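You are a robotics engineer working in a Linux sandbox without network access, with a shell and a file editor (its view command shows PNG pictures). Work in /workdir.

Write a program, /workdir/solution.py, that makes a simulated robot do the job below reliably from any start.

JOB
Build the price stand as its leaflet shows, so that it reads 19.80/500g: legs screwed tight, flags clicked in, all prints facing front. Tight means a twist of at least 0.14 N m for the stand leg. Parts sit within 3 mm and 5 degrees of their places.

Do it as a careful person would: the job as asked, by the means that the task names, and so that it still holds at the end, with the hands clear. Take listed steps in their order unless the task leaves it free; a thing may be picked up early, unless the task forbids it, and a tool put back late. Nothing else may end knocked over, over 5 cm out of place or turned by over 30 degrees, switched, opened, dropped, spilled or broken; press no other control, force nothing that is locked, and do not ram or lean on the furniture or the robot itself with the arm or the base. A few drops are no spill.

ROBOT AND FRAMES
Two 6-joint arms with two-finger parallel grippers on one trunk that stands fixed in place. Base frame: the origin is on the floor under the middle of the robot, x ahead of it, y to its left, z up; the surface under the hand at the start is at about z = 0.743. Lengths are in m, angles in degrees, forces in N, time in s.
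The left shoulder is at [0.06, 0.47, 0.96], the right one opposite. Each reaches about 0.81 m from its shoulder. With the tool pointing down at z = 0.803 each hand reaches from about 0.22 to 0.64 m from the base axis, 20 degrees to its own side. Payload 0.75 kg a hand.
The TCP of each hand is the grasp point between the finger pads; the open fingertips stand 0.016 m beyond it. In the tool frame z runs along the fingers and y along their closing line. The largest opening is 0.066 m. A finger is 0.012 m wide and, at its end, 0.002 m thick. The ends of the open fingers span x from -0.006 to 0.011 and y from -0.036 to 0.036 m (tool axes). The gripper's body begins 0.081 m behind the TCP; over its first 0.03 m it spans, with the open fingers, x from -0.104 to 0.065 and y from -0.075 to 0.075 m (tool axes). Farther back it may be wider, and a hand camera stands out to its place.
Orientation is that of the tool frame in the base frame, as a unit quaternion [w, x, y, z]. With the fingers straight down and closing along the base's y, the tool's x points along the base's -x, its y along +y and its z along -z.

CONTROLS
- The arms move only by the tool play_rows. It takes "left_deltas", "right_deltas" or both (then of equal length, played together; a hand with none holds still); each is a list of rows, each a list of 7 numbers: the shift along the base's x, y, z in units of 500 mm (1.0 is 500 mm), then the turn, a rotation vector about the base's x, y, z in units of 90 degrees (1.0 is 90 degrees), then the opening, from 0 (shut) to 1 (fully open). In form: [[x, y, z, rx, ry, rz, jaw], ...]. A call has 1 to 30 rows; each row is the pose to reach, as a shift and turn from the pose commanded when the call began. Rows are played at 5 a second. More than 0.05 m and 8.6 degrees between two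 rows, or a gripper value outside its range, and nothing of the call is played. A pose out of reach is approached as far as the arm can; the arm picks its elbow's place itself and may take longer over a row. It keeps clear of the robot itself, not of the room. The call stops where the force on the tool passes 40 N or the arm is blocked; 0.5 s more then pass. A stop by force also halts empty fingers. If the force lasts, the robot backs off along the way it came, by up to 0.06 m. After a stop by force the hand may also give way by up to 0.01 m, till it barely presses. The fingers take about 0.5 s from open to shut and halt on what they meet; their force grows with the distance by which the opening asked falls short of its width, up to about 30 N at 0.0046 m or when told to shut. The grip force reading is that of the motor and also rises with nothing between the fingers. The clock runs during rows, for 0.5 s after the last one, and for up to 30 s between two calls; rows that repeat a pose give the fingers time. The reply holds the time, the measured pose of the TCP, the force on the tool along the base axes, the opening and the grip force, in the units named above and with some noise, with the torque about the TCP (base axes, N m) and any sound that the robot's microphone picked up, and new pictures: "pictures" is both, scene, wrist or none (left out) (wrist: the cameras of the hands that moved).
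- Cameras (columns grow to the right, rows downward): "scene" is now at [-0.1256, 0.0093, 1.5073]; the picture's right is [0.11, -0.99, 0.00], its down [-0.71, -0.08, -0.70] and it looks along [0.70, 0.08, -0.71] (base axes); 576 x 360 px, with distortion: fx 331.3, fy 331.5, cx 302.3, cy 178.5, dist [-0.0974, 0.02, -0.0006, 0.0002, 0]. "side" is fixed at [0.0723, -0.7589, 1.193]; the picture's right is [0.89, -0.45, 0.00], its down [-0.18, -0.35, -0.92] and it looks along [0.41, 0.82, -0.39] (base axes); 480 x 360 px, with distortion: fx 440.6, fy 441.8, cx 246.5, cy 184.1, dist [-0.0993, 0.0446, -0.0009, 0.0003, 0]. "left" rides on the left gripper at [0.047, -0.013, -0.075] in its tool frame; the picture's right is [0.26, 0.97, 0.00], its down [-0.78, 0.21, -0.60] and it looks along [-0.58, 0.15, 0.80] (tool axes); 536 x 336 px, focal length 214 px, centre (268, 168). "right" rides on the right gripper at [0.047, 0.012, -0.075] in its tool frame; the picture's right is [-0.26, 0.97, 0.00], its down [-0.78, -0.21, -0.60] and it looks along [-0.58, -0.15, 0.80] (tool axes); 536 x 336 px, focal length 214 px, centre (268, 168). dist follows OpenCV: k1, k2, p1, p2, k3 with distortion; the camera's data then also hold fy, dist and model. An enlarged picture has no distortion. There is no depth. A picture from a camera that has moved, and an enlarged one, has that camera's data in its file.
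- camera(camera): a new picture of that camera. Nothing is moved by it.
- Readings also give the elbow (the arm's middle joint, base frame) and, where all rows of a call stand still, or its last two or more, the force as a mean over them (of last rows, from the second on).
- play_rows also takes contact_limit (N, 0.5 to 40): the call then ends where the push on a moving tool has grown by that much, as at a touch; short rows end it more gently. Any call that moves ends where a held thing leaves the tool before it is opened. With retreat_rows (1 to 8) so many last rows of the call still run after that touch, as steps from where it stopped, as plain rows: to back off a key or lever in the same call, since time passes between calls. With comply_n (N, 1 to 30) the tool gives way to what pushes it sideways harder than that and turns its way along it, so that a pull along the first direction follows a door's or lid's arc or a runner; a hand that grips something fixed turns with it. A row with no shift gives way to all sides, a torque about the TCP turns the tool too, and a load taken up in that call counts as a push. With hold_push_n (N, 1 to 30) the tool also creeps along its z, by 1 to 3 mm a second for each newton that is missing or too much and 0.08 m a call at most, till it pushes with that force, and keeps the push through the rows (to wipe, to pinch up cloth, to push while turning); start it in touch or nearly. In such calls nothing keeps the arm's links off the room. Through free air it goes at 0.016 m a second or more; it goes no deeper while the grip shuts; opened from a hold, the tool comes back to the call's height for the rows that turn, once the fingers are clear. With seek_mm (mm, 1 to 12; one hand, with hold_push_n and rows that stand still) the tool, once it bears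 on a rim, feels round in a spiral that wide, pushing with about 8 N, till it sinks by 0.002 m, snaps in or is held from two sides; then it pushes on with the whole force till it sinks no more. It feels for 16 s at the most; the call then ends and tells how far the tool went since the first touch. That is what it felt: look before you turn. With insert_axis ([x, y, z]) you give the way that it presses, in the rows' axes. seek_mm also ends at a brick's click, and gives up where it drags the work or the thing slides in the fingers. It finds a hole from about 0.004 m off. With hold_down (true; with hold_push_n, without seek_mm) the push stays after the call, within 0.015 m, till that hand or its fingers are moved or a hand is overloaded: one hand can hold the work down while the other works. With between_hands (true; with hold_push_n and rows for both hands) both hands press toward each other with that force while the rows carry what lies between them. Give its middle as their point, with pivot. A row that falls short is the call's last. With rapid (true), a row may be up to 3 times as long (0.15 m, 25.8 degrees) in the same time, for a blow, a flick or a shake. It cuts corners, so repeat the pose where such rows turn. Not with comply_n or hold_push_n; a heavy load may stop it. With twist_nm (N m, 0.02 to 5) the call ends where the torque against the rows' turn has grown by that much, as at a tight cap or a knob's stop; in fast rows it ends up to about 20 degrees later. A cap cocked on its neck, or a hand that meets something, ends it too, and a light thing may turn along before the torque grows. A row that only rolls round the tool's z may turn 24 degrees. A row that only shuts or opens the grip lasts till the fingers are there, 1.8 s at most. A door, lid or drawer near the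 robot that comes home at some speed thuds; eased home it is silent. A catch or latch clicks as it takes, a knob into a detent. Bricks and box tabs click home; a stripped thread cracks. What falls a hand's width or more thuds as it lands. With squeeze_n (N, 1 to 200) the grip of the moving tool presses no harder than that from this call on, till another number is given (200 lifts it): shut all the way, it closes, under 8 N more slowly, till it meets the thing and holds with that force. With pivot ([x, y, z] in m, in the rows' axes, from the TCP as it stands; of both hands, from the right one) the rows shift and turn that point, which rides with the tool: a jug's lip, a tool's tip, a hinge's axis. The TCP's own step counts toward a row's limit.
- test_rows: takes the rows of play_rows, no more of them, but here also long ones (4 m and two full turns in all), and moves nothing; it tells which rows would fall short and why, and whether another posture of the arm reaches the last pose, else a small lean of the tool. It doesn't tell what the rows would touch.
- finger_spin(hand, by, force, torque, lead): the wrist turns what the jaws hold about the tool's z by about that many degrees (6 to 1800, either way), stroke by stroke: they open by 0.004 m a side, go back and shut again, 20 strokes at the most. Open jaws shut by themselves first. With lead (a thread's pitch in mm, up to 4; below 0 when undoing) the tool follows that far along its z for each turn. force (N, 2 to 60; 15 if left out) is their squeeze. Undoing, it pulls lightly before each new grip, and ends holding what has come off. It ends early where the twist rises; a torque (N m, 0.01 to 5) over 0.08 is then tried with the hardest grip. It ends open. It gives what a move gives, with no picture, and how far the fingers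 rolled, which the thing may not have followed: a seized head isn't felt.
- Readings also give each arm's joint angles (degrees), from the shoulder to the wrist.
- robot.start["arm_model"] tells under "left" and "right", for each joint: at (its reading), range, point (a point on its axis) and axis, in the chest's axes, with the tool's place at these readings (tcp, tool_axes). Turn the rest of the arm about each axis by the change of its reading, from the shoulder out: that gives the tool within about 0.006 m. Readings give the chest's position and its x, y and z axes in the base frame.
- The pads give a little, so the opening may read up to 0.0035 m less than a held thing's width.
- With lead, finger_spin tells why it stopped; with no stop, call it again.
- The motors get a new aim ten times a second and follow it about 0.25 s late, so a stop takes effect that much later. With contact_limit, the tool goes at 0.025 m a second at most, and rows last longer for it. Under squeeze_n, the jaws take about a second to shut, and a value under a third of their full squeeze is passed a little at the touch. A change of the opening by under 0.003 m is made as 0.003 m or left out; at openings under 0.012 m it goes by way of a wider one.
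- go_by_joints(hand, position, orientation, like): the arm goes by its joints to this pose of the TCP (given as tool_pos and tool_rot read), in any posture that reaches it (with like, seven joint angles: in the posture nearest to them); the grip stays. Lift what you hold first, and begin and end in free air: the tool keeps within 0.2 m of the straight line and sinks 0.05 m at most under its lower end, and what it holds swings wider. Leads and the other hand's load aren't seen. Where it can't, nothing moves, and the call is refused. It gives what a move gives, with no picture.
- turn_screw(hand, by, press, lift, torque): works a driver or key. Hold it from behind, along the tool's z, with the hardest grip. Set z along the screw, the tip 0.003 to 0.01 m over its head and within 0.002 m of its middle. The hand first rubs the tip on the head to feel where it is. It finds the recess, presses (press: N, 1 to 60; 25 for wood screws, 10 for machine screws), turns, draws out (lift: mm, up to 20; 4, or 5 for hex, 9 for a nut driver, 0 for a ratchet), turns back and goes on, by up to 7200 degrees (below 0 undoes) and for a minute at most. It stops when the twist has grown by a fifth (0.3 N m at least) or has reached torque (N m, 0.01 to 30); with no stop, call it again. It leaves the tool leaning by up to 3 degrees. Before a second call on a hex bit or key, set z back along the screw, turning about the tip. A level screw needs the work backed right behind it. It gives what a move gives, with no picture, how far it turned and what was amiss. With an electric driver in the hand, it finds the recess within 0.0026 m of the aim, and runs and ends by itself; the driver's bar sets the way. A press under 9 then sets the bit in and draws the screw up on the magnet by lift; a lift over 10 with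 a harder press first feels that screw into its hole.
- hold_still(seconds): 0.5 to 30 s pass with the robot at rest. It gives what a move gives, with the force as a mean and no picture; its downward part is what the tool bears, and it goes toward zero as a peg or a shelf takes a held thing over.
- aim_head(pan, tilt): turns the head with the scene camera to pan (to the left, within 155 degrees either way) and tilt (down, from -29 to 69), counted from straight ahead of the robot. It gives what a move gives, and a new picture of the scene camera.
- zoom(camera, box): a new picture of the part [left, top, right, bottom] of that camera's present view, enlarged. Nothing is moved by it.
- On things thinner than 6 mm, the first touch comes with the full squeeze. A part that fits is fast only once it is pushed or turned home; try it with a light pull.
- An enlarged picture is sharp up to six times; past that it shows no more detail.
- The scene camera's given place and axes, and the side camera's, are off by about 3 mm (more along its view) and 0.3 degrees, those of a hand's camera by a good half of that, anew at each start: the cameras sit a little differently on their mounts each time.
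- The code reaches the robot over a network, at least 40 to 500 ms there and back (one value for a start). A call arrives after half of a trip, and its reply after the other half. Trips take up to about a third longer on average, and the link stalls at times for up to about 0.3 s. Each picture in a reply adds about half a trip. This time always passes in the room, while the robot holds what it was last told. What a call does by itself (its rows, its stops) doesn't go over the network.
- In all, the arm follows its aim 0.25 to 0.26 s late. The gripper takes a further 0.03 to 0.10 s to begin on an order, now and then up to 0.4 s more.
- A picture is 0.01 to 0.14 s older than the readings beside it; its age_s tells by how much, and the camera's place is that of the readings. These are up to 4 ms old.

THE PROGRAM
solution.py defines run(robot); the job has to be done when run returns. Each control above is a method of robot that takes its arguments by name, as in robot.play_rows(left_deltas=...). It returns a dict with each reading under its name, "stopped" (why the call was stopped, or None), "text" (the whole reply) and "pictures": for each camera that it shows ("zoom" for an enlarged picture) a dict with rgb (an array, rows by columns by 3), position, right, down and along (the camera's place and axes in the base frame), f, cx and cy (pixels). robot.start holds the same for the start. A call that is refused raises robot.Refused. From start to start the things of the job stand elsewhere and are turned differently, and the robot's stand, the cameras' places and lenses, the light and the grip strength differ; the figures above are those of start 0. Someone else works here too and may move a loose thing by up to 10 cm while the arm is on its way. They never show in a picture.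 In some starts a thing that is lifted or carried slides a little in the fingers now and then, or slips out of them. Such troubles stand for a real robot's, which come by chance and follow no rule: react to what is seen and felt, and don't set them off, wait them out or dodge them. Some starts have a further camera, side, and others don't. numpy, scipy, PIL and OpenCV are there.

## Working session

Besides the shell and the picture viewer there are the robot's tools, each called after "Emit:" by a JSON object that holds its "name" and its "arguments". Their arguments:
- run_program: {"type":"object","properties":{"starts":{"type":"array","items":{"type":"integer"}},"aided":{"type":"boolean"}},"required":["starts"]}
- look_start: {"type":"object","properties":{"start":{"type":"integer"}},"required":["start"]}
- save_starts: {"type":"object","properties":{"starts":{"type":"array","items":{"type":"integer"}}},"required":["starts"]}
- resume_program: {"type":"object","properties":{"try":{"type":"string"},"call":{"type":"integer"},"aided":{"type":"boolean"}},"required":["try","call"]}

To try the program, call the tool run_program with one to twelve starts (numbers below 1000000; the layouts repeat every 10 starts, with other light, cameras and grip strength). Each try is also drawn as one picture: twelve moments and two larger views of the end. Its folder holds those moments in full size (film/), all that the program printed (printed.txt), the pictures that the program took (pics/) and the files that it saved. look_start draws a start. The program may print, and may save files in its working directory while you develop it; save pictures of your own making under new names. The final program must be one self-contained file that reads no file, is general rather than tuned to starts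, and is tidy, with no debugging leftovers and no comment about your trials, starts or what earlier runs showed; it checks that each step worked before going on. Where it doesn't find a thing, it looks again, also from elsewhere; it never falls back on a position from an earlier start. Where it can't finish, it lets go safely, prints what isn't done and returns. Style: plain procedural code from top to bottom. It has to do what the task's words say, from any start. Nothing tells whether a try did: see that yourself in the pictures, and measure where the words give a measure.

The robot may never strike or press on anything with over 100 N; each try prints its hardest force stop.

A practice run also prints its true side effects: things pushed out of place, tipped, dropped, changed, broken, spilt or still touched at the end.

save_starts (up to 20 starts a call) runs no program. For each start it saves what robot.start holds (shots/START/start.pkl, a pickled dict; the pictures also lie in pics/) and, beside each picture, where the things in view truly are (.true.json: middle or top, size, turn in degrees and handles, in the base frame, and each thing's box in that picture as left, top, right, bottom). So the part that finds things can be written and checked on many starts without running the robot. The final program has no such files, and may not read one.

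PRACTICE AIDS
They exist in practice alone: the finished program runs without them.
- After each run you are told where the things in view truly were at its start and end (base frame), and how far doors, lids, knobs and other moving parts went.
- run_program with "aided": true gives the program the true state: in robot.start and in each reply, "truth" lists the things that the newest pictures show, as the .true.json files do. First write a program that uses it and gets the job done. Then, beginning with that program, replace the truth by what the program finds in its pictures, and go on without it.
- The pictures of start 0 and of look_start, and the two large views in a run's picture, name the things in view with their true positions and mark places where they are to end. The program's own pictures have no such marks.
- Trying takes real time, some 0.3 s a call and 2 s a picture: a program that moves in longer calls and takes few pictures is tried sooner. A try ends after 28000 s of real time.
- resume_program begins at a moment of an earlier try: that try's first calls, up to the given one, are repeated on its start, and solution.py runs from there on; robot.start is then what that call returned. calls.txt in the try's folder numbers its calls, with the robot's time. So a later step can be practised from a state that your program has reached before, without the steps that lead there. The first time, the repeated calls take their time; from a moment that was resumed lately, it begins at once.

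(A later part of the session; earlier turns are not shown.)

```bash
cd /workdir && cat src/p2.py
```

```text
# ---------------------------------------------------------------------------- what is known
# One Kalman filter holds all uncertain poses as a tree: the robot's base, the errors of its
# joints and cameras, and each part, which hangs on the board, on another part or on a hand.

NODE_LIMIT = 36
FLEX = np.array([0, 0, -0.08, -0.3, -0.3, -0.3]) * DEG
READING_NOISE = np.array([0.5, 0.5, 0.5, 0.12 * DEG, 0.12 * DEG, 0.12 * DEG])
LOOSE = np.array([1, 1, 1, DEG, DEG, DEG])
SLIDING = LOOSE * (1, 1, 0, 0, 0, 1)
LYING = LOOSE * (99, 99, 0.3, 0.5, 0.5, 99)
# How far each kind of part can shift and rock about its lower end where it sits in a holder.
PLAY = {"leg": LOOSE * (0.2, 0.2, 2, 1.2, 1.2, 1),
        "rail": LOOSE * (0.4, 0.4, 0.15, 0.04, 0.04, 0.25),
        "card": LOOSE * (0.3, 0.4, 0.2, 0.1, 2.5, 0.1),
        **dict.fromkeys(("star", "round"), LOOSE * (0.2, 0.2, 1.2, 1.6, 1.6, 6)),
        **dict.fromkeys(("tile16", "tile30", "tile44"), LOOSE * (0.3, 0.3, 0.2, 0.3, 0.3, 0.6))}
state = {}
nodes = {}
parts = {}
arms = {}


def add_node(name, parent, T):
    drop_node(name)
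    first = min(set(range(0, 6 * NODE_LIMIT, 6)) - {n["at"].start for n in nodes.values()})
    nodes[name] = dict(parent=parent, T=T, at=slice(first, first + 6))


def drop_node(name):
    if name in nodes:
        at = nodes.pop(name)["at"]
        state["cov"][at] = state["cov"][:, at] = 0


def frame(name):
    """The pose of a node, and how it moves with the errors in the filter."""
    if name == "board":
        return np.eye(4), np.zeros((6, 6 * NODE_LIMIT))
    node = nodes[name]
    T, A = frame(node["parent"])
    if "arm" in node:
        frames = links(node["arm"], arms[node["arm"]]["bent"] + node["T"])
        A[:, node["at"]] = adjoint(T) @ jacobian(node["arm"], frames)
        return T @ frames[6], A
    T = T @ node["T"]
    A[:, node["at"]] = adjoint(T)
    return T, A


def where(name):
    return frame(name)[0]


def shape_of(name):
    return SHAPES[parts[name]["kind"]]


def middle(name):
    return apply(where(name), shape_of(name)["centre"])


def corners(name):
    return apply(where(name), shape_of(name)["corners"])


def heel(kind, T):
    """The axes of a part at its lower end, about which it rocks when it stands."""
    return T @ up(SHAPES[kind]["corners"][0, 2])


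def spread_at(centre, spread, axes):
    """The covariance at a centre of a spread along and about the given axes."""
    M = adjoint(pose(-centre) @ axes) * spread
    return M @ M.T


def loosen(name, spread, axes=None):
    """Adds doubt about a node, along and about the given axes, or else those of the board."""
    axes = pose(middle(name)) if axes is None else axes
    M, at = adjoint(inv(where(name)) @ axes), nodes[name]["at"]
    state["cov"][at, at] += (M * np.square(spread)) @ M.T


def put_part(name, kind, T, spread, parent="board", axes=None):
    add_node(name, parent, inv(where(parent)) @ T)
    parts.setdefault(name, {}).update(kind=kind, lost=False, seated=False)
    loosen(name, spread, axes)


def drop_part(name):
    for child in [n for n in nodes if parent_of(n) == name]:
        hang(child, "board")
    drop_node(name)
    parts.pop(name, None)


def known(name):
    """Tells whether a part has been found, and neither it nor what it sits on is lost."""
    if name == "board" or name in HANDS:
        return True
    return name in parts and not parts[name]["lost"] and known(parent_of(name))


def parent_of(name):
    return nodes[name]["parent"] if name in nodes else None


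def held(name):
    return parent_of(name) in HANDS


def is_loose(name):
    """Tells whether a part stands or lies about, neither held nor in a holder."""
    return name not in ("board", "foot") and not held(name) and not parts[name]["seated"]


def hang(name, parent):
    """Lets a part move with another node from now on."""
    (T, A), (P, B), at = frame(name), frame(parent), nodes[name]["at"]
    M = np.eye(6 * NODE_LIMIT)
    M[at] = adjoint(inv(T)) @ (A - B)
    state["cov"] = M @ state["cov"] @ M.T
    nodes[name].update(parent=parent, T=inv(P) @ T)


def relative(name, other, centre):
    (T, A), (C, B) = frame(name), frame(other)
    return T, C, adjoint(pose(-centre)) @ (A - B)


def doubt(name, other, centre):
    A = relative(name, other, centre)[2]
    return A @ state["cov"] @ A.T


def absorb(name, other, centre, seen, info, pull=np.zeros(6)):
    """Takes in a measurement of one node's pose in the frame of another."""
    moved = np.zeros(6 * NODE_LIMIT)
    for _ in range(2):
        T, C, A = relative(name, other, centre)
        spread = state["cov"] @ A.T
        gain = spread @ np.linalg.inv(np.eye(6) + info @ A @ spread)
        step = gain @ (pull + info @ (between(T, C @ seen, centre) + A @ moved)) - moved
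        moved += step
        for node in nodes.values():
            d = step[node["at"]]
            node["T"] = node["T"] + d if "arm" in node else node["T"] @ twist(d)
    cov = state["cov"] - gain @ info @ spread.T
    state["cov"] = (cov + cov.T) / 2


def pin_down(name, parent, place, seated):
    """Takes in that a part has been left at a place: in a holder, or else loose on something."""
    kind = parts[name]["kind"]
    hang(name, parent)
    if seated:
        T = where(parent) @ place
        put_part(name, kind, T, PLAY[kind], parent, heel(kind, T))
        parts[name]["seated"] = True
    else:
        loosen(name, LOOSE * (1, 1, 3, 3, 3, 2))
        absorb(name, parent, middle(name), place, np.diag(LYING ** -2.0))


def note_joints(hand, q):
    """Takes new joint readings; what was learnt about their noise fades as the hand moves."""
    arm, frames = arms[hand], links(hand, q)
    if "q" in arm:
        moved = np.abs(q - arm["q"]).max() / DEG
        keep = np.exp(-moved / 5) * (1 - 0.2 * min(moved / 0.2, 1))
        node, cov = nodes[hand], state["cov"]
        node["T"] = twist(keep * between(np.eye(4), node["T"], np.zeros(3)))
        cov[node["at"]] *= keep
        cov[:, node["at"]] *= keep
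        cov[node["at"], node["at"]] += np.diag((1 - keep ** 2) * READING_NOISE ** 2)
        at = nodes[hand + " joints"]["at"]
        cov[at, at] += np.eye(6) * moved * (0.002 * DEG) ** 2
    arm.update(q=q, bent=q + FLEX * weight_torques(hand, frames))


def read_pose(reply, hand):
    R = Rotation.from_quat(np.roll(reply[hand + "_tool_rot"], -1)).as_matrix()
    return pose(1000 * np.array(reply[hand + "_tool_pos"]), R)


def note(reply):
    """Takes in the readings of a reply; tool pose and joint angles together are the finest."""
    state["reply"] = reply
    state["snaps"] += reply.get("text", "").count("snap")
    for hand in HANDS:
        q = np.radians(np.delete(reply[hand + "_joint angles"], 2))
        frames, T = links(hand, q), read_pose(reply, hand)
        weights = 0.0006 / np.repeat([0.12, 0.0007], 3)
        J = weights[:, None] * adjoint(pose(-T[:3, 3])) @ jacobian(hand, frames)
        miss = weights * between(frames[6], T, T[:3, 3])
        note_joints(hand, q + np.linalg.solve(J.T @ J + np.eye(6), J.T @ miss))
        arms[hand]["opening"] = 1000 * reply[hand + "_gripper_width"]
    return reply


def camera_pose(picture):
    R = Rotation.from_matrix(np.c_[picture["right"], picture["down"], picture["along"]])
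    return pose(1000 * np.array(picture["position"]), R.as_matrix())


def begin(robot):
    """Sets the filter up from the first readings, with the board's place still open."""
    for table in (state, nodes, parts, arms):
        table.clear()
    state.update(robot=robot, cov=np.zeros((6 * NODE_LIMIT,) * 2), lens={}, snaps=0, knocks=0,
                 daring=False)
    parts["board"] = dict(kind="board", lost=False, seated=False)
    add_node("base", "board", np.eye(4))
    for hand in HANDS:
        arms[hand] = dict(jaw=FULL_OPENING, held=None, command=None, aim=None, trim=np.zeros(6))
    note(robot.start)
    for hand in HANDS:
        picture, camera = robot.start["pictures"][hand], hand + " camera"
        state["lens"][camera] = picture
        add_node(hand + " joints", "base", np.zeros(6))
        nodes[hand + " joints"]["arm"] = hand
        at = nodes[hand + " joints"]["at"]
        state["cov"][at, at] = np.diag(np.radians([0.8, 0.5, 0.5, 2, 2, 2.5]) ** 2)
        add_node(hand, hand + " joints", np.eye(4))
        loosen(hand, READING_NOISE, where(hand))
        add_node(camera, hand, inv(read_pose(robot.start, hand)) @ camera_pose(picture))
        loosen(camera, LOOSE * np.repeat([2.5, 0.25], 3), where(camera))


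def note_fixed_camera(name, picture):
    state["lens"][name] = picture
    add_node(name, "base", camera_pose(picture))
    loosen(name, LOOSE * np.array([3.5, 3.5, 6, 0.35, 0.35, 0.35]), where(name))


# ---------------------------------------------------------------------------- solids

def placed_boxes(T, boxes):
    """Boxes as their inverse poses and half sizes."""
    low, high = boxes[:, ::2], boxes[:, 1::2]
    return list(zip(inv(T @ pose((low + high) / 2)), (high - low) / 2))


def solids(without=()):
    return [box for name in parts if name not in without
            for box in placed_boxes(where(name), shape_of(name)["boxes"])]


def screens(name=None):
    """The solids that may hide a part from a camera."""
    return solids([other for other in parts if other == name or not known(other)])


def true_links(hand, q):
    base = where("base")
    return [base @ T for T in links(hand, q + joint_error(hand))]


def joint_error(hand):
    return nodes[hand + " joints"]["T"] + arms[hand]["bent"] - arms[hand]["q"]


def robot_balls(hands=HANDS):
    both = [arm_balls(true_links(h, arms[h]["q"]), hand_balls(h, arms[h]["opening"]))
            for h in hands]
    return np.vstack([middles for middles, _ in both]), np.hstack([radii for _, radii in both])


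def hidden(points, eye, boxes, balls=None, grow=0.0):
    """Tells for each point whether a box or a ball lies between it and the eye."""
    rays = eye - points
    length = np.linalg.norm(rays, axis=1)
    rays /= length[:, None]
    out = np.zeros(len(points), bool)

    def passes(middles, radii):
        along = rays @ middles.T - (rays * points).sum(1)[:, None]
        reach = np.clip(along, 0, length[:, None])
        square = (middles ** 2).sum(1) - 2 * points @ middles.T + (points ** 2).sum(1)[:, None]
        return square - reach * (2 * along - reach) < radii ** 2

    if boxes:
        poses, halves = np.array([T for T, _ in boxes]), np.array([h for _, h in boxes]) + grow
        i, j = np.nonzero(passes(inv(poses)[:, :3, 3], np.linalg.norm(halves, axis=1)))
        start = np.einsum("nij,nj->ni", poses[j, :3, :3], points[i]) + poses[j, :3, 3]
        way = np.einsum("nij,nj->ni", poses[j, :3, :3], rays[i]) + 1e-12
        mid, span = -start / way, halves[j] / np.abs(way)
        enter, leave = (mid - span).max(1), (mid + span).min(1)
        out[i[np.maximum(enter, 0.3) < np.minimum(leave, length[i])]] = True
    if balls is not None:
        middles, radii = balls
        away = np.linalg.norm(middles - eye, axis=1) > radii + 15
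        out |= passes(middles[away], 1.1 * radii[away] + 1.2).any(1)
    return out


# ---------------------------------------------------------------------------- pictures

def project(view, points):
    """Pixel places and depths of points in a view without distortion."""
    c = apply(inv(view["T"]), points)
    depth = np.maximum(c[..., 2:], 1)
    return view["f"] * c[..., :2] / depth + (view["cx"] - 0.5, view["cy"] - 0.5), depth[..., 0]


def pixels_per_mm(view, point):
    return view["f"] / np.linalg.norm(view["T"][:3, 3] - point, axis=-1)


def in_frame(view, pixels, border=4):
    size = np.array(view["rgb"].shape[1::-1])
    return ((pixels > border) & (pixels < size - 1 - border)).all(-1)


def lens_pixels(camera, points):
    """Where points lie in the camera's own whole picture."""
    lens = state["lens"][camera]
    c = apply(inv(where(camera)), points)
    xy = np.clip(c[:, :2] / np.maximum(c[:, 2:], 1), -1.5, 1.5)
    k1, k2 = lens.get("dist", (0, 0))[:2]
    r2 = (xy ** 2).sum(1, keepdims=True)
    return lens["f"] * xy * (1 + k1 * r2 + k2 * r2 ** 2) + (lens["cx"], lens["cy"])


def snap(camera, box):
    reply = state["robot"].zoom(camera=camera.split()[0], box=[int(b) for b in box])
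    return make_view(camera, reply["pictures"]["zoom"])


def make_view(camera, picture):
    view = {key: picture[key] for key in ("rgb", "f", "cx", "cy")}
    tones = cv2.GaussianBlur(np.sqrt(view["rgb"].astype(np.float32) + 4), (0, 0), 0.7)
    grain = np.median(np.linalg.norm(tones[::3, 2:] - tones[::3, :-2], axis=2)) / 2
    view.update(camera=camera, T=where(camera), tones=tones, grain=grain, fields={},
                balls=robot_balls())
    return view


def box_round(camera, points, most=6.0, border=6):
    """The part of a camera's picture that holds the points, enlarged at most so many times."""
    size = np.array(state["lens"][camera]["rgb"].shape[1::-1])
    pixels = np.clip(lens_pixels(camera, points), 0, size)
    low, high = pixels.min(0) - border, pixels.max(0) + border
    half = size / 2 * np.clip(((high - low) / size).max(), 1 / most, 1)
    centre = np.clip((low + high) / 2, half, size - half)
    return np.round(np.r_[centre - half, centre + half])


def sample(image, pixels, border=cv2.BORDER_REPLICATE):
    flat = pixels.reshape(-1, 2).astype(np.float32)
    rows = np.pad(flat, ((0, 256 - len(flat) % 256), (0, 0))).reshape(-1, 256, 2)
    values = cv2.remap(image, rows, None, cv2.INTER_LINEAR, borderMode=border)
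    channels = image.shape[2:]
    return values.reshape((-1,) + channels)[:len(flat)].reshape(pixels.shape[:-1] + channels)


def edge_field(view, blur):
    """How strongly and in which direction each pixel lies on an edge, spread by a blur."""
    fields = view["fields"]
    if not fields:
        smooth = cv2.GaussianBlur(view["tones"], (0, 0), 0.6)
        gx, gy = (cv2.Sobel(smooth, cv2.CV_32F, *d) / 8 for d in ((1, 0), (0, 1)))
        xx, yy, xy = (gx * gx).sum(2), (gy * gy).sum(2), (gx * gy).sum(2)
        power, bearing = xx + yy, np.arctan2(2 * xy, xx - yy) / 2
        pixels = np.indices(power.shape, np.float32)[::-1].transpose(1, 2, 0)
        across = np.dstack([np.cos(bearing), np.sin(bearing)])
        crest = power >= np.maximum(sample(power, pixels + across), sample(power, pixels - across))
        fields[0] = np.dstack([xx - yy, 2 * xy]) * (crest / (power + 0.15 ** 2))[..., None]
    if blur not in fields:
        field = 2.5 * blur * cv2.GaussianBlur(fields[0], (0, 0), blur)
        fields[blur] = field / np.maximum(np.hypot(field[..., :1], field[..., 1:]), 1)
    return fields[blur]


def edge_agreement(view, pixels, tangents, blur):
    field = sample(edge_field(view, blur), pixels, cv2.BORDER_CONSTANT)
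    tx, ty = tangents[..., 0], tangents[..., 1]
    return field[..., 0] * (ty * ty - tx * tx) - field[..., 1] * 2 * tx * ty


def seen_edges(view, shape, T, boxes, most=320, balls=True):
    """The edge samples of a shape at pose T that the view shows, in the board's frame."""
    eye = apply(inv(T), view["T"][:3, 3])
    edges = np.vstack([shape["edges"], limbs(shape["lathes"], eye)])
    toward = unit(eye - edges[:, :3])
    facing = np.einsum("nij,nj->ni", edges[:, 6:].reshape(-1, 2, 3), toward)
    flat = (edges[:, 6:9] * edges[:, 9:]).sum(1) > 0.99
    end_on = np.abs((toward * edges[:, 3:6]).sum(1)) >= 0.95
    edges = edges[(facing.max(1) > 0.08 + 0.2 * flat) & ~end_on]
    edges = np.c_[apply(T, edges[:, :3]),
                  (edges[:, 3:].reshape(-1, 3) @ T[:3, :3].T).reshape(-1, 9)]
    pixels, depth = project(view, edges[:, :3])
    keep = in_frame(view, pixels) & (depth > 15)
    edges, pixels = edges[keep], pixels[keep]
    if len(edges) > 1:
        run = np.cumsum(np.minimum(np.linalg.norm(np.diff(pixels, axis=0), axis=1), 6))
        edges = edges[np.unique(run // max(2.5, run[-1] / most / 1.5), return_index=True)[1]]
    eye = view["T"][:3, 3]
    edges = edges[~hidden(edges[:, :3], eye, placed_boxes(T, shape["cores"]))]
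    return edges[~hidden(edges[:, :3], eye, boxes, view["balls"] if balls else None, 0.2)]


def edge_lines(view, edges, centre):
    """Pixels and outward normals of edge samples, and how the pixels move with a twist."""
    points, R = edges[:, :3], view["T"][:3, :3]
    pixels, depth = project(view, points)
    slope = (pixels + 0.5 - (view["cx"], view["cy"])) / view["f"]
    G = (R.T[:2] - slope[:, :, None] * R[:, 2]) * (view["f"] / depth)[:, None, None]
    tangents = unit(np.einsum("nij,nj->ni", G, edges[:, 3:6]))
    normals = tangents[:, ::-1] * (1, -1)
    outward = np.einsum("ni,nij,nj->n", normals, G, edges[:, 6:9] + edges[:, 9:])
    normals *= np.where(outward < 0, -1, 1)[:, None]
    return pixels, normals, np.concatenate([G, np.cross((points - centre)[:, None], G)], 2)


def nearest_edges(view, pixels, normals, spread):
    """How far along each normal the likeliest edge lies, and its strength."""
    steps = np.arange(-int(2 * spread) - 3, int(2 * spread) + 4)
    across = pixels[:, None] + steps[:, None] * normals[:, None]
    along = (normals[:, ::-1] * (1, -1))[:, None]
    tones = sum(sample(view["tones"], across + k * along) for k in (-3, -1.5, 0, 1.5, 3)) / 5
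    slope = np.linalg.norm(tones[:, 2:] - tones[:, :-2], axis=2) / 2
    a, b, c = slope[:, :-2], slope[:, 1:-1], slope[:, 2:]
    steps = steps[2:-2]
    score = ((b >= a) & (b > c) & (b > max(0.05, 1.5 * view["grain"]))) * np.sqrt(np.minimum(b, 1))
    score = score * np.exp(-0.5 * (steps / spread) ** 2)
    best = (np.arange(len(pixels)), score.argmax(1))
    a, b, c = a[best], b[best], c[best]
    shift = steps[best[1]] + 0.5 * (a - c) / np.minimum(a - 2 * b + c, -1e-6)
    return np.where(score[best] > 0, shift, 9), np.where(score[best] > 0, b, 0)


def search(score, mean, cov, rounds=6, count=500):
    """Narrows a cloud of guesses down to the best; score also gets the cloud's covariance."""
    weights = np.linspace(1, 0.1, 20) ** 2
    for k in range(rounds):
        values, axes = np.linalg.eigh(cov)
        noise = rng.standard_normal((count * (3 if k == 0 else 1), len(mean)))
        guesses = mean + (noise * np.sqrt(np.maximum(values, 0))) @ axes.T
        best = guesses[np.argsort(-score(guesses, cov))[:20]]
        mean, cov = weights @ best / weights.sum(), np.cov(best.T) + 0.1 * cov
    return mean


def power_of_two(blur):
    return float(np.clip(2 ** round(np.log2(blur + 0.01)), 1, 8))


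def pixel_spread(J, cov):
    return np.sqrt(np.median(np.einsum("nij,jk,nik->n", J, cov, J)))


def fit_edges(views, shape, T, centre, prior, boxes, balls=True, finest=0.08):
    """Moves a shape from pose T onto its edges in the views, within a prior about the centre."""
    def edges_at(d):
        found = [(v, seen_edges(v, shape, twist(d, centre) @ T, boxes, balls=balls)) for v in views]
        return [(v, edges) for v, edges in found if len(edges) >= 8]

    def lines_at(d):
        M = twist(d, centre) @ inv(twist(listed, centre))
        return [(v, *edge_lines(v, np.c_[apply(M, e[:, :3]), e[:, 3:]], centre + d[:3]))
                for v, e in shown]

    def score(guesses, cov):
        total = 0
        for view, pixels, normals, J in lines:
            k = slice(None, None, 1 + len(pixels) * len(lines) // 260)
            blur = power_of_two(pixel_spread(J, cov) / 6)
            moved = pixels[k] + (J[k] @ (guesses - d).T).transpose(2, 0, 1)
            total = total + edge_agreement(view, moved, normals[k, ::-1] * (1, -1), blur).mean(1)
        return total / len(lines) - 0.002 * (guesses @ stiffness * guesses).sum(1)

    d = listed = np.zeros(6)
    stiffness = np.linalg.inv(prior + np.diag((1e-3 * LOOSE) ** 2))
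    shown = edges_at(d)
    if sum(len(edges) for _, edges in shown) < 20:
        return None
    lines = lines_at(d)
    spread = max(pixel_spread(J, prior) for *_, J in lines)
    for share in (1, 0.3):
        if spread * share > 2.5:
            d = listed = search(score, d, prior * share ** 2)
            shown = edges_at(d)
            if not shown:
                return None
            lines = lines_at(d)
    for reach in (3, 2, 1.5, 1.2, 1.2)[0 if spread > 1.5 else 2:]:
        rows, shifts, strengths = [], [], []
        for view, pixels, normals, J in lines_at(d):
            shift, strength = nearest_edges(view, pixels, normals, reach)
            rows.append(np.c_[np.einsum("ni,nij->nj", normals, J), np.ones(len(J))])
            shifts.append(shift)
            strengths.append(strength)
        J, shift, strength = np.vstack(rows), np.hstack(shifts), np.hstack(strengths)
        trust = np.minimum(strength / 0.4, 1) * min(2.0, 120 * len(rows) / len(J))
        step = np.zeros(7)
        for _ in range(3):
            weights = trust / (1 + ((shift - J @ step) / (0.6 * reach)) ** 2)
            H, g = (J.T * weights) @ J, (J.T * weights) @ shift
            H[6, 6] += 1 / 0.35 ** 2
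            info = H[:6, :6] - np.outer(H[6, :6], H[6, :6]) / H[6, 6]
            pull = g[:6] - H[6, :6] * g[6] / H[6, 6]
            step[:6] = np.linalg.solve(info + stiffness, pull - stiffness @ d)
            step[6] = (g[6] - H[6, :6] @ step[:6]) / H[6, 6]
        d = d + step[:6]
    close = (np.abs(shift - J @ step) < 1.2) & (strength > 0)
    K = J[:, :3]
    few = np.eye(3) * (K ** 2).sum() * (0.01 + 3 / len(K))
    shares = np.linalg.solve(K.T @ K + few, K[close].T @ K[close] + few)
    weakest = np.linalg.eigvals(shares).real.min()
    fine = max(finest, 0.2 / pixels_per_mm(views[0], centre))
    floor = np.diag(np.repeat([fine, 1.25 * fine / min(shape["radius"], 150)], 3) ** 2)
    soften = np.linalg.inv(np.eye(6) + info @ floor)
    return dict(T=twist(d, centre) @ T, info=soften @ info, pull=soften @ (pull - info @ step[:6]),
                support=float(min(close.mean(), weakest + 0.1)), count=len(close),
                surprise=d @ stiffness @ d)


def ways_to_shift(name, camera):
    """How a part may have moved unseen: as the node that gave way, its spread and its axes.
    A hand's camera cannot tell that the board or the stand has moved, or how high a part sits."""
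    kind, centre, from_afar = parts[name]["kind"], pose(middle(name)), camera == "scene"
    if held(name):
        grip = where(parent_of(name)) @ pose(FINGERTIP - 4 * EZ)
        return [(name, LOOSE * spread, grip)
                for spread in ((2, 0.3, 2, 1.5, 3, 1.5), (5, 0.3, 5, 2, 12, 2))]
    if name == "board":
        return [("base", SLIDING * (2, 2, 0, 0, 0, 0.7), centre)] * from_afar
    if name == "foot":
        return [(name, 3 * SLIDING, centre)] * from_afar
    if parts[name]["seated"]:
        rocked, axes = PLAY[kind] * (0, 0, 0, 1.5, 1.5, 1.5), heel(kind, where(name))
        with_foot = [("foot", 3 * SLIDING, centre)] * from_afar
        first = with_foot if name == "rail" else [(name, rocked, axes)]
        return first + [(name, rocked + (0.3, 0.3, 4, 0, 0, 0), axes)] * from_afar
    tipped = [(name, LOOSE * (2, 2, 2, 5, 5, 5), centre)] * (name != "rail")
    return [(name, LOOSE * (3, 3, 0.3, 0.3, 0.3, 3), centre)] + tipped


def track(view, name, may_shift=True):
    """Fits a part to a view, more freely if it seems to have shifted. None if it hardly shows."""
    camera, shape, boxes = view["camera"], printed_shape(name), screens(name)
    view["T"], T, centre = where(camera), where(name), middle(name)
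    prior = doubt(name, camera, centre)
    fit = fit_edges([view], shape, T, centre, prior, boxes)
    if fit is None:
        return None
    if may_shift and (fit["support"] < (0.6 if name == "board" else 0.73) or fit["surprise"] > 20):
        least = 0.86 if name.startswith("tile") and is_loose(name) else 0.7
        for node, spread, axes in ways_to_shift(name, camera):
            wider = prior + spread_at(centre, spread, axes)
            again = fit_edges([view], shape, T, centre, wider, boxes)
            if again and again["support"] > least and again["surprise"] < 20 and (
                    again["support"] > fit["support"] + 0.15 or fit["surprise"] > 20):
                loosen(node, spread, axes)
                fit = again
                break
    if fit["support"] > 0.55 and fit["surprise"] < 30:
        if fit["support"] > 0.7:
            read_tile(view, name, fit["T"])
        absorb(name, camera, centre, inv(view["T"]) @ fit["T"], fit["info"], fit["pull"])
        view["T"] = where(camera)
    return fit


def align_camera(view, names):
    """Sets a camera roughly right by all these parts together, since one alone may mislead."""
    camera = view["camera"]
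    edges = np.vstack([seen_edges(view, shape_of(n), where(n), screens(n)) for n in names])
    if len(edges):
        scene = dict(edges=edges, lathes=(), cores=np.zeros((0, 6)), radius=150)
        centre = edges[:, :3].mean(0)
        prior = doubt("board", camera, centre)
        fit = fit_edges([view], scene, np.eye(4), centre, prior, [], False, 0.5)
        if fit and fit["support"] > 0.55 and fit["surprise"] < 30:
            absorb("board", camera, centre, inv(view["T"]) @ fit["T"], fit["info"], fit["pull"])


def track_all(view, last=None):
    """Fits the board and the parts that a view shows, from the largest to the one of interest.
    Loose parts that stand by are landmarks for the hands' cameras only."""
    names, on_hand = [], view["camera"] != "scene"
    for name in sorted(filter(known, parts), key=lambda n: (n == last, -shape_of(n)["radius"])):
        pixels, depth = project(view, corners(name))
        size = view["rgb"].shape[1::-1]
        shows = depth.max() > 20 and (pixels.max(0) > 0).all() and (pixels.min(0) < size).all()
        wanted = on_hand or name in (last, "foot") or parts[name]["seated"]
        if name == "board" or (shows and wanted):
            names.append(name)
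    if on_hand:
        align_camera(view, [name for name in names if not held(name)])
    fits = {name: track(view, name, name in (last, "board", "foot", "rail") or held(name))
            for name in names}
    return {name: fit["support"] * (fit["surprise"] < 30 or not is_loose(name))
            for name, fit in fits.items() if fit}


def finger_shape(opening):
    outline = (((7.26, 4.31, 16.82), (15.53, 21.38, -23.51)),
               ((-2.27, 0.61, 15.77), (-19.16, 5.3, -31)),
               ((6.99, 0.51, 16.36), (-2.49, 0.48, 15.89)))
    edges = [line(*((np.array(ends) + (0, opening / 2, 0)) * (1, s, 1)), -EZ, out * (1, s, 1))
             for s in (-1, 1) for ends, out in zip(outline, (EY, -EY, 2 * EZ))]
    return make_shape(edges, [(0, 2, 0, 2, -100, -98)])


def calibrate_mount(hand):
    """Finds how the hand's camera sits, from the outlines of the open fingers."""
    camera, shape = hand + " camera", finger_shape(arms[hand]["opening"])
    for _ in range(2):
        points = apply(where(hand), shape["edges"][:, :3])
        view = snap(camera, box_round(camera, points))
        T = where(hand)
        fit = fit_edges([view], shape, T, T[:3, 3], doubt(hand, camera, T[:3, 3]), [], False)
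        if fit and fit["support"] > 0.6:
            absorb(hand, camera, T[:3, 3], inv(view["T"]) @ fit["T"], fit["info"], fit["pull"])
            return fit
    return None
```

```bash
cd /workdir && awk '/t=.* put leg 0 foot/{p=1} p{print} /PROGRESS left leg/{exit}' runs/044_start219/log.txt | cut -c1-210 | head -150
```

```text
## 58 t=80 put leg 0 foot [ 0.  80.  17.5  0.   0.   0. ] 6.50
  move 59 left 23 miss [ 0.5  0.2 -2. ] open 16.4 [-24.6  80.3  41.9  -0.2   0.6 -74.8] inhand [  33.5    3.    31.4    2.6 -119.4   -1.7] trim [0. 0. 0.] 
  look 61 scene board 0.99 *card 1.00
  look 62 scene board 0.93 foot 0.93 star 0.92 round 0.93 tile30_1 0.92 *leg_0 0.81
  look 63 left board 0.47 rail 0.41 foot 0.30 card 0.51 leg_1 0.69 tile30_2 0.58 tile30_5 1.00 *leg_0 0.87
  move 64 left 3 miss [-0.   0.2 -0.2] open 16.4 [-24.7  79.8  28.1   0.2  -0.1 -75.2] inhand [  34.4    2.7   30.1    4.3 -118.7   -3. ] trim [-0.  -0.4  1.4] 
  look 65 scene board 0.94 foot 0.99 star 0.92 round 0.91 tile30_1 0.91 *leg_0 0.88
  look 66 left board 0.76 rail 0.47 foot 0.29 card 0.38 leg_1 0.78 tile30_2 0.75 *leg_0 0.87
  move 67 left 4 miss [ 5.  -2.1  9.8] open 16.4 [-18.7  76.3  27.7  -0.4  -1.7 -74.5] inhand [  34.4    2.7   29.9    7.2 -118.8   -4.6] trim [ 0.1 -0.7  0.8] 
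  move 68 left 18 miss [ 2.6 -1.   4. ] open 16.4 [-21.2  77.9  27.7   0.2  -1.  -74.8] inhand [  34.4    2.7   29.9    7.2 -118.8   -4.6] trim [ 0.1 -0.7  0.8] 
  look 69 scene board 0.95 foot 0.99 star 0.92 round 0.93 tile30_1 0.96 *leg_0 0.82
  look 70 left board 0.95 rail 1.00 foot 0.35 card 0.34 leg_1 0.85 tile30_2 0.81 *leg_0 0.88
  move 71 left 5 miss [ 0.8  0.5 -0.6] open 16.4 [-23.7  79.9  27.   -0.1  -0.2 -74.8] inhand [  35.1    2.7   28.3    5.7 -116.5   -3.9] trim [ 0.1 -0.7  0.8] 
  look 72 scene board 0.96 foot 0.99 star 0.91 round 0.93 tile30_1 0.97 *leg_0 0.84
  look 73 left board 0.92 rail 1.00 foot 0.31 card 0.35 leg_1 0.77 tile30_2 0.81 *leg_0 0.87
  move 74 left 4 miss [ 3.2 -1.3  8.6] open 16.4 [-21.4  77.1  26.3  -0.7  -1.1 -74.7] inhand [  35.2    2.7   28.2    5.5 -116.5   -3.8] trim [-0.1 -1.   1.1] 
  move 75 left 18 miss [ 1.8 -1.3  4.4] open 16.4 [-22.6  77.5  26.5  -0.1  -0.7 -75.1] inhand [  35.2    2.7   28.2    5.5 -116.5   -3.8] trim [-0.1 -1.   1.1] 
  look 76 scene board 0.96 foot 0.99 star 0.92 round 0.92 tile30_1 0.98 *leg_0 0.83
  look 77 left board 0.89 rail 1.00 foot 0.32 card 0.27 leg_1 0.77 tile30_2 0.90 *leg_0 0.89
  move 78 left 5 miss [ 0.9  1.  -0.8] open 16.4 [-24.   80.6  26.9   0.1   0.2 -74.8] inhand [  35.6    2.7   26.8    5.1 -114.6   -3.7] trim [-0.1 -1.   1.1] 
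  look 79 scene board 0.97 foot 0.99 star 0.92 round 0.94 tile30_1 0.97 *leg_0 0.87
  look 80 left board 0.89 rail 1.00 foot 0.37 card 0.41 leg_1 0.77 tile30_2 0.89 *leg_0 0.91
  move 81 left 5 miss [-0.3  0.3 -0.5] open 16.4 [-25.1  79.3  27.4   0.2  -0.1 -75.3] inhand [  35.7    2.8   26.8    4.3 -114.6   -3. ] trim [-0.2 -1.5  1.3] 
  look 82 scene board 0.97 foot 0.99 star 0.93 round 0.93 tile30_1 0.97 *leg_0 0.83
  look 83 left board 0.86 rail 1.00 foot 0.22 card 0.43 leg_1 0.74 tile30_2 0.87 *leg_0 0.87
  move 84 left 5 miss [ 0.5  0.7 -1.2] open 16.4 [-24.   79.9  26.7  -0.1   0.2 -75. ] inhand [  35.7    2.8   26.7    3.5 -114.8   -2.4] trim [ 0.4 -1.3  1.2] 
  look 85 scene board 0.95 foot 0.99 star 0.92 round 0.93 tile30_1 0.94 *leg_0 0.85
  look 86 left board 0.68 rail 1.00 foot 0.29 card 0.36 leg_1 0.79 tile30_2 1.00 tile30_5 0.93 tile30_7 1.00 *leg_0 0.87
  move 87 left 4 miss [ 2.9 -0.6  8.2] open 16.4 [-21.3  77.2  26.4  -0.9  -1.1 -74.6] inhand [  35.7    2.9   26.7    3.4 -114.8   -2.1] trim [ 0.2 -1.5  1.2] 
  move 88 left 18 miss [-0.  -1.3  0.3] open 16.4 [-24.2  77.3  23.    0.2  -0.5 -75.1] inhand [  35.7    2.9   26.7    3.4 -114.8   -2.1] trim [ 0.2 -1.5  1.2] 
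  look 89 scene board 0.98 foot 0.99 star 0.93 round 0.93 tile30_1 0.99 *leg_0 0.83
  look 90 left board 0.78 rail 1.00 foot 0.32 card 0.49 leg_1 0.83 tile30_2 0.97 tile30_5 0.93 tile30_7 1.00 *leg_0 0.90
  move 91 left 6 miss [-2.5  1.  -1.8] open 16.4 [-27.1  79.9  26.1   0.1   0.3 -75.2] inhand [  35.3    3.1   27.2    2.9 -116.    -1.1] trim [ 0.2 -1.5  1.2] 
  look 92 scene board 0.97 foot 0.99 star 0.94 round 0.93 tile30_1 0.91 *leg_0 0.79
  look 93 left board 0.76 rail 1.00 foot 0.27 card 0.51 leg_1 0.70 tile30_2 0.81 tile30_5 1.00 *leg_0 0.82
  move 94 left 5 miss [ 1.1  1.8 -2.6] open 16.4 [-21.6  80.3  26.1  -0.    0.1 -74.6] inhand [  35.1    3.2   27.4    6.5 -116.5   -3.1] trim [ 1.8 -1.6  1.8] 
  look 95 scene board 0.93 foot 0.99 star 0.91 round 0.92 tile30_1 0.95 *leg_0 0.83
  look 96 left board 0.93 rail 1.00 foot 0.43 card 0.50 leg_1 0.75 tile30_2 0.95 *leg_0 0.87
  move 97 left 5 miss [-0.2 -0.2  0.8] open 16.4 [-24.4  78.   30.1  -0.   -0.3 -74.9] inhand [  35.2    3.1   27.3    6.3 -116.5   -3.3] trim [ 0.1 -2.   2.4] 
  look 98 scene board 0.94 foot 0.99 star 0.92 round 0.92 tile30_1 0.95 *leg_0 0.84
  look 99 left board 0.99 rail 1.00 foot 0.37 card 0.55 leg_1 0.77 tile30_2 1.00 *leg_0 0.86
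  move 100 left 4 miss [ 0.2 -1.   1.8] open 16.4 [-23.8  78.   19.3   0.   -0.4 -75.1] inhand [  35.2    3.3   27.4    5.3 -116.8   -2.3] trim [ 0.4 -1.   0.7] 
  move 101 left 2 miss [ 0.3 -1.3  4.1] open 16.4 [-23.6  77.5  19.3  -0.1  -0.6 -75.4] inhand [  35.2    3.3   27.4    5.3 -116.8   -2.3] trim [ 0.4 -1.   0.7] 
  look 102 scene board 0.97 foot 1.00 star 0.91 round 0.94 tile30_1 0.99 *leg_0 0.86
  look 103 left board 0.69 rail 1.00 foot 0.22 card 0.25 leg_1 0.79 tile30_2 0.93 tile30_5 0.95 *leg_0 0.88
### 103 t=142 let_go leg 0 foot [  0.   80.   17.5   0.    0.  -75. ] True
  move 106 left 6 miss [ 1.4  0.3 -0.6] open 27.3  trim [ 0.4 -1.   0.7] 
  look 107 scene board 0.95 foot 0.99 card 1.00 star 0.93 round 0.94 tile30_0 0.82 *leg_0 0.88
  look 108 left board 0.86 rail 1.00 foot 0.27 card 0.85 round 0.97 leg_1 0.66 tile30_2 1.00 *leg_0 0.83
### 108 let_go -> None cpu 0
## 108 put -> True cpu 6
# 108 fit -> True cpu 9
# 108 t=147 wind leg 0 80.00 {width=18}
  move 110 left 41 miss [-0.2  0.4 -0.7] open 30.4  trim [0. 0. 0.] 
  look 112 scene board 0.99 *card 1.00
  look 113 scene board 0.99 foot 0.98 card 0.99 star 0.96 round 1.00 leg_0 0.81 *rail 0.79
  look 114 scene board 0.97 foot 0.99 round 0.93 tile30_2 0.92 *leg_1 0.77
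  look 115 scene board 0.97 foot 0.99 card 0.99 star 0.93 round 0.94 tile44 0.99 tile30_1 0.92 *leg_0 0.85
  look 116 left board 0.98 foot 1.00 tile30_3 0.83 *leg_0 0.92
  move 117 left 5 miss [-0.1 -0.1 -0.9] open 30.4  trim [-0.5 -0.7  0.1] 
  look 118 scene board 0.98 foot 0.99 card 0.98 star 0.93 round 0.93 tile44 0.97 tile30_1 0.92 *leg_0 0.83
  look 119 left board 0.82 foot 0.99 *leg_0 0.91
  move 120 left 3 miss [-0.1 -0.1 -0.1] open 30.4  trim [-0.7 -0.6  0.4] 
>> stroke 123 32 False open 16.4 [np.float64(6.3)]
  move 126 left 33 miss [0.2 0.5 0.6] open 29.7  trim [-0.7 -0.6  0.4] 
  look 127 scene board 0.97 foot 0.99 card 0.98 star 0.93 round 0.93 tile44 0.98 tile30_1 0.92
  look 128 left board 0.76 foot 0.99 *leg_0 0.94
  move 129 left 1 miss [ 1.5 -1.   1.1] open 29.7  trim [-0.8 -0.7 -0.3] 
>> stroke 132 32 False open 16.4 [np.float64(5.3)]
  move 135 left 33 miss [ 0.  -0.6  0.3] open 29.7  trim [-0.8 -0.7 -0.3] 
  look 136 scene board 0.98 foot 0.99 card 0.95 star 0.94 round 0.94 tile44 0.98 tile30_1 0.93
  look 137 left board 0.74 foot 0.98 *leg_0 0.91
  move 138 left 1 miss [0.3 0.2 0.6] open 29.7  trim [-0.5  0.  -0.4] 
>> stroke 141 32 False open 16.4 [np.float64(4.5)]
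  move 144 left 33 miss [ 0.  -0.5  0.1] open 29.7  trim [-0.5  0.  -0.4] 
  look 145 scene board 0.98 foot 0.97 card 0.96 star 0.96 round 0.94 tile44 0.97 tile30_1 0.93
  look 146 left board 0.97 foot 1.00 *leg_0 0.91
  move 147 left 1 miss [ 0.5 -1.1  0.1] open 29.7  trim [-0.3  0.1 -0.5] 
>> stroke 150 32 False open 16.4 [np.float64(3.8)]
  move 153 left 33 miss [ 1.  -1.6  0.1] open 29.7  trim [-0.3  0.1 -0.5] 
  look 154 scene board 0.98 foot 0.98 card 0.98 star 0.97 round 0.94 tile44 0.97 tile30_1 0.92
  look 155 left board 0.62 foot 0.97 *leg_0 0.90
  move 156 left 1 miss [ 1.4 -1.5  0.2] open 29.7  trim [-0.9  1.2 -0.3] 
>> stroke 159 32 False open 16.4 [np.float64(3.0)]
  move 162 left 33 miss [ 0.2 -0.8  0.5] open 29.7  trim [-0.9  1.2 -0.3] 
  look 163 scene board 0.98 foot 0.98 star 0.96 round 0.95 tile44 0.96 tile30_1 0.92
  look 164 left board 0.50 foot 0.98 *leg_0 0.92
  move 165 left 1 miss [ 0.5 -0.6  0.5] open 29.7  trim [-0.6  1.2 -0.3] 
>> stroke 168 32 False open 16.4 [np.float64(2.1)]
  move 171 left 33 miss [ 0.3 -0.3  0.7] open 30.4  trim [-0.6  1.2 -0.3] 
  look 172 scene board 0.98 foot 0.98 star 0.95 round 0.95 tile44 0.95 tile30_1 0.92
  look 173 left board 0.76 foot 0.98 *leg_0 0.92
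  move 174 left 1 miss [ 1.8 -1.5  0.4] open 30.4  trim [-0.5  0.6 -0.5] 
   TEXT 176 stopped in row 3 (left hand): the torque grew by the amount asked; the commanded pose is now the measured one
>> stroke 176 32 True open 16.4 [np.float64(1.4)]
>> twist 0.22
  look 194 scene board 0.97 foot 0.98 star 0.94 round 0.95 tile44 0.94 tile30_1 0.92
  look 195 left board 0.93 foot 0.98 star 1.00 *leg_0 0.93
  move 196 left 8 miss [-0.3  0.2 -1.1] open 30.4  trim [-0.5  0.6 -0.5] 
# 196 wind -> 0.22 cpu 4
# 196 t=327 wind leg 0 80.00 {width=28}
  move 197 left 18 miss [-1.4  0.9 -0.7] open 40.3  trim [0. 0. 0.] 
  look 199 scene board 0.97 foot 0.99 star 0.96 round 0.95 tile44 1.00 tile30_0 1.00 tile30_1 0.92 *leg_0 0.89
  look 200 left board 0.66 rail 1.00 foot 0.52 tile30_3 0.64 *leg_0 0.39
  move 201 left 5 miss [0.4 0.5 1.1] open 40.3  trim [ 1.  -0.1  0.9] 
  look 202 scene board 0.98 foot 0.99 star 0.95 round 0.94 tile44 0.99 tile30_1 0.92
  look 203 left board 0.97 rail 0.93 foot 0.79 tile30_3 0.38 *leg_0 0.42
## 203 t=336 lose leg 0
  move 204 left 8 miss [ 0.6  0.6 -0.1] open 40.3  trim [0.6 0.3 0.1] 
# 204 wind -> 0 cpu 1
# 204 t=340 fit left leg
## 204 t=340 survey
  move 205 left 10 miss [ 1.7  2.  -0.4] open 40.3  trim [0. 0. 0.] 
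  look 208 scene board 0.90 foot 0.99 card 0.69 star 0.85 round 0.92 tile44 0.93 tile30_0 0.89 tile30_1 0.94 tile30_2 0.83 tile16 0.81
  move 217 left 7 miss [-1.7 -1.1 -1.2] open 0.0  trim [0. 0. 0.] 
  look 218 left board 0.97 rail 0.86 foot 0.92 card 1.00 tile44 0.93 tile30_1 1.00 tile30_3 0.92
### 219 t=361 adopt {kind=leg rest=foot mark=1.74}
## 219 survey -> None cpu 18
# 219 fit -> True cpu 18
# 219 t=361 wind leg 0 80.00 {width=18}
  move 220 left 20 miss [-1.2  0.4 -0.6] open 30.1  trim [0. 0. 0.] 
  look 222 scene board 0.98 foot 0.99 star 0.96 round 0.94 tile44 0.99 tile30_1 0.92 *leg_0 0.90
  look 223 left board 0.95 foot 1.00 tile30_3 1.00 *leg_0 0.88
  move 224 left 5 miss [ 0.3 -0.6  0.2] open 30.1  trim [ 0.5 -0.6  0.3] 
  look 225 scene board 0.98 foot 0.99 star 0.96 round 0.95 tile44 0.97 tile30_1 0.92 *leg_0 0.90
  look 226 left board 0.87 foot 0.99 *leg_0 0.88
  move 227 left 3 miss [-0.4  0.1 -0.5] open 30.1  trim [-0.2 -0.3  0. ] 
   TEXT 229 stopped in row 3 (left hand): the torque grew by the amount asked; the commanded pose is now the measured one
>> stroke 229 32 True open 16.4 [np.float64(0.3)]
>> twist 0.27
  look 238 scene board 0.98 foot 0.98 star 0.95 round 0.94 tile44 0.97 tile30_1 0.92
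  look 239 left board 0.46 foot 1.00 star 1.00 *leg_0 0.92
  move 240 left 8 miss [ 0.8 -0.2 -0.6] open 30.4  trim [-0.2 -0.3  0. ] 
# 240 wind -> 0.27 cpu 1
PROGRESS left leg True 391.6
```

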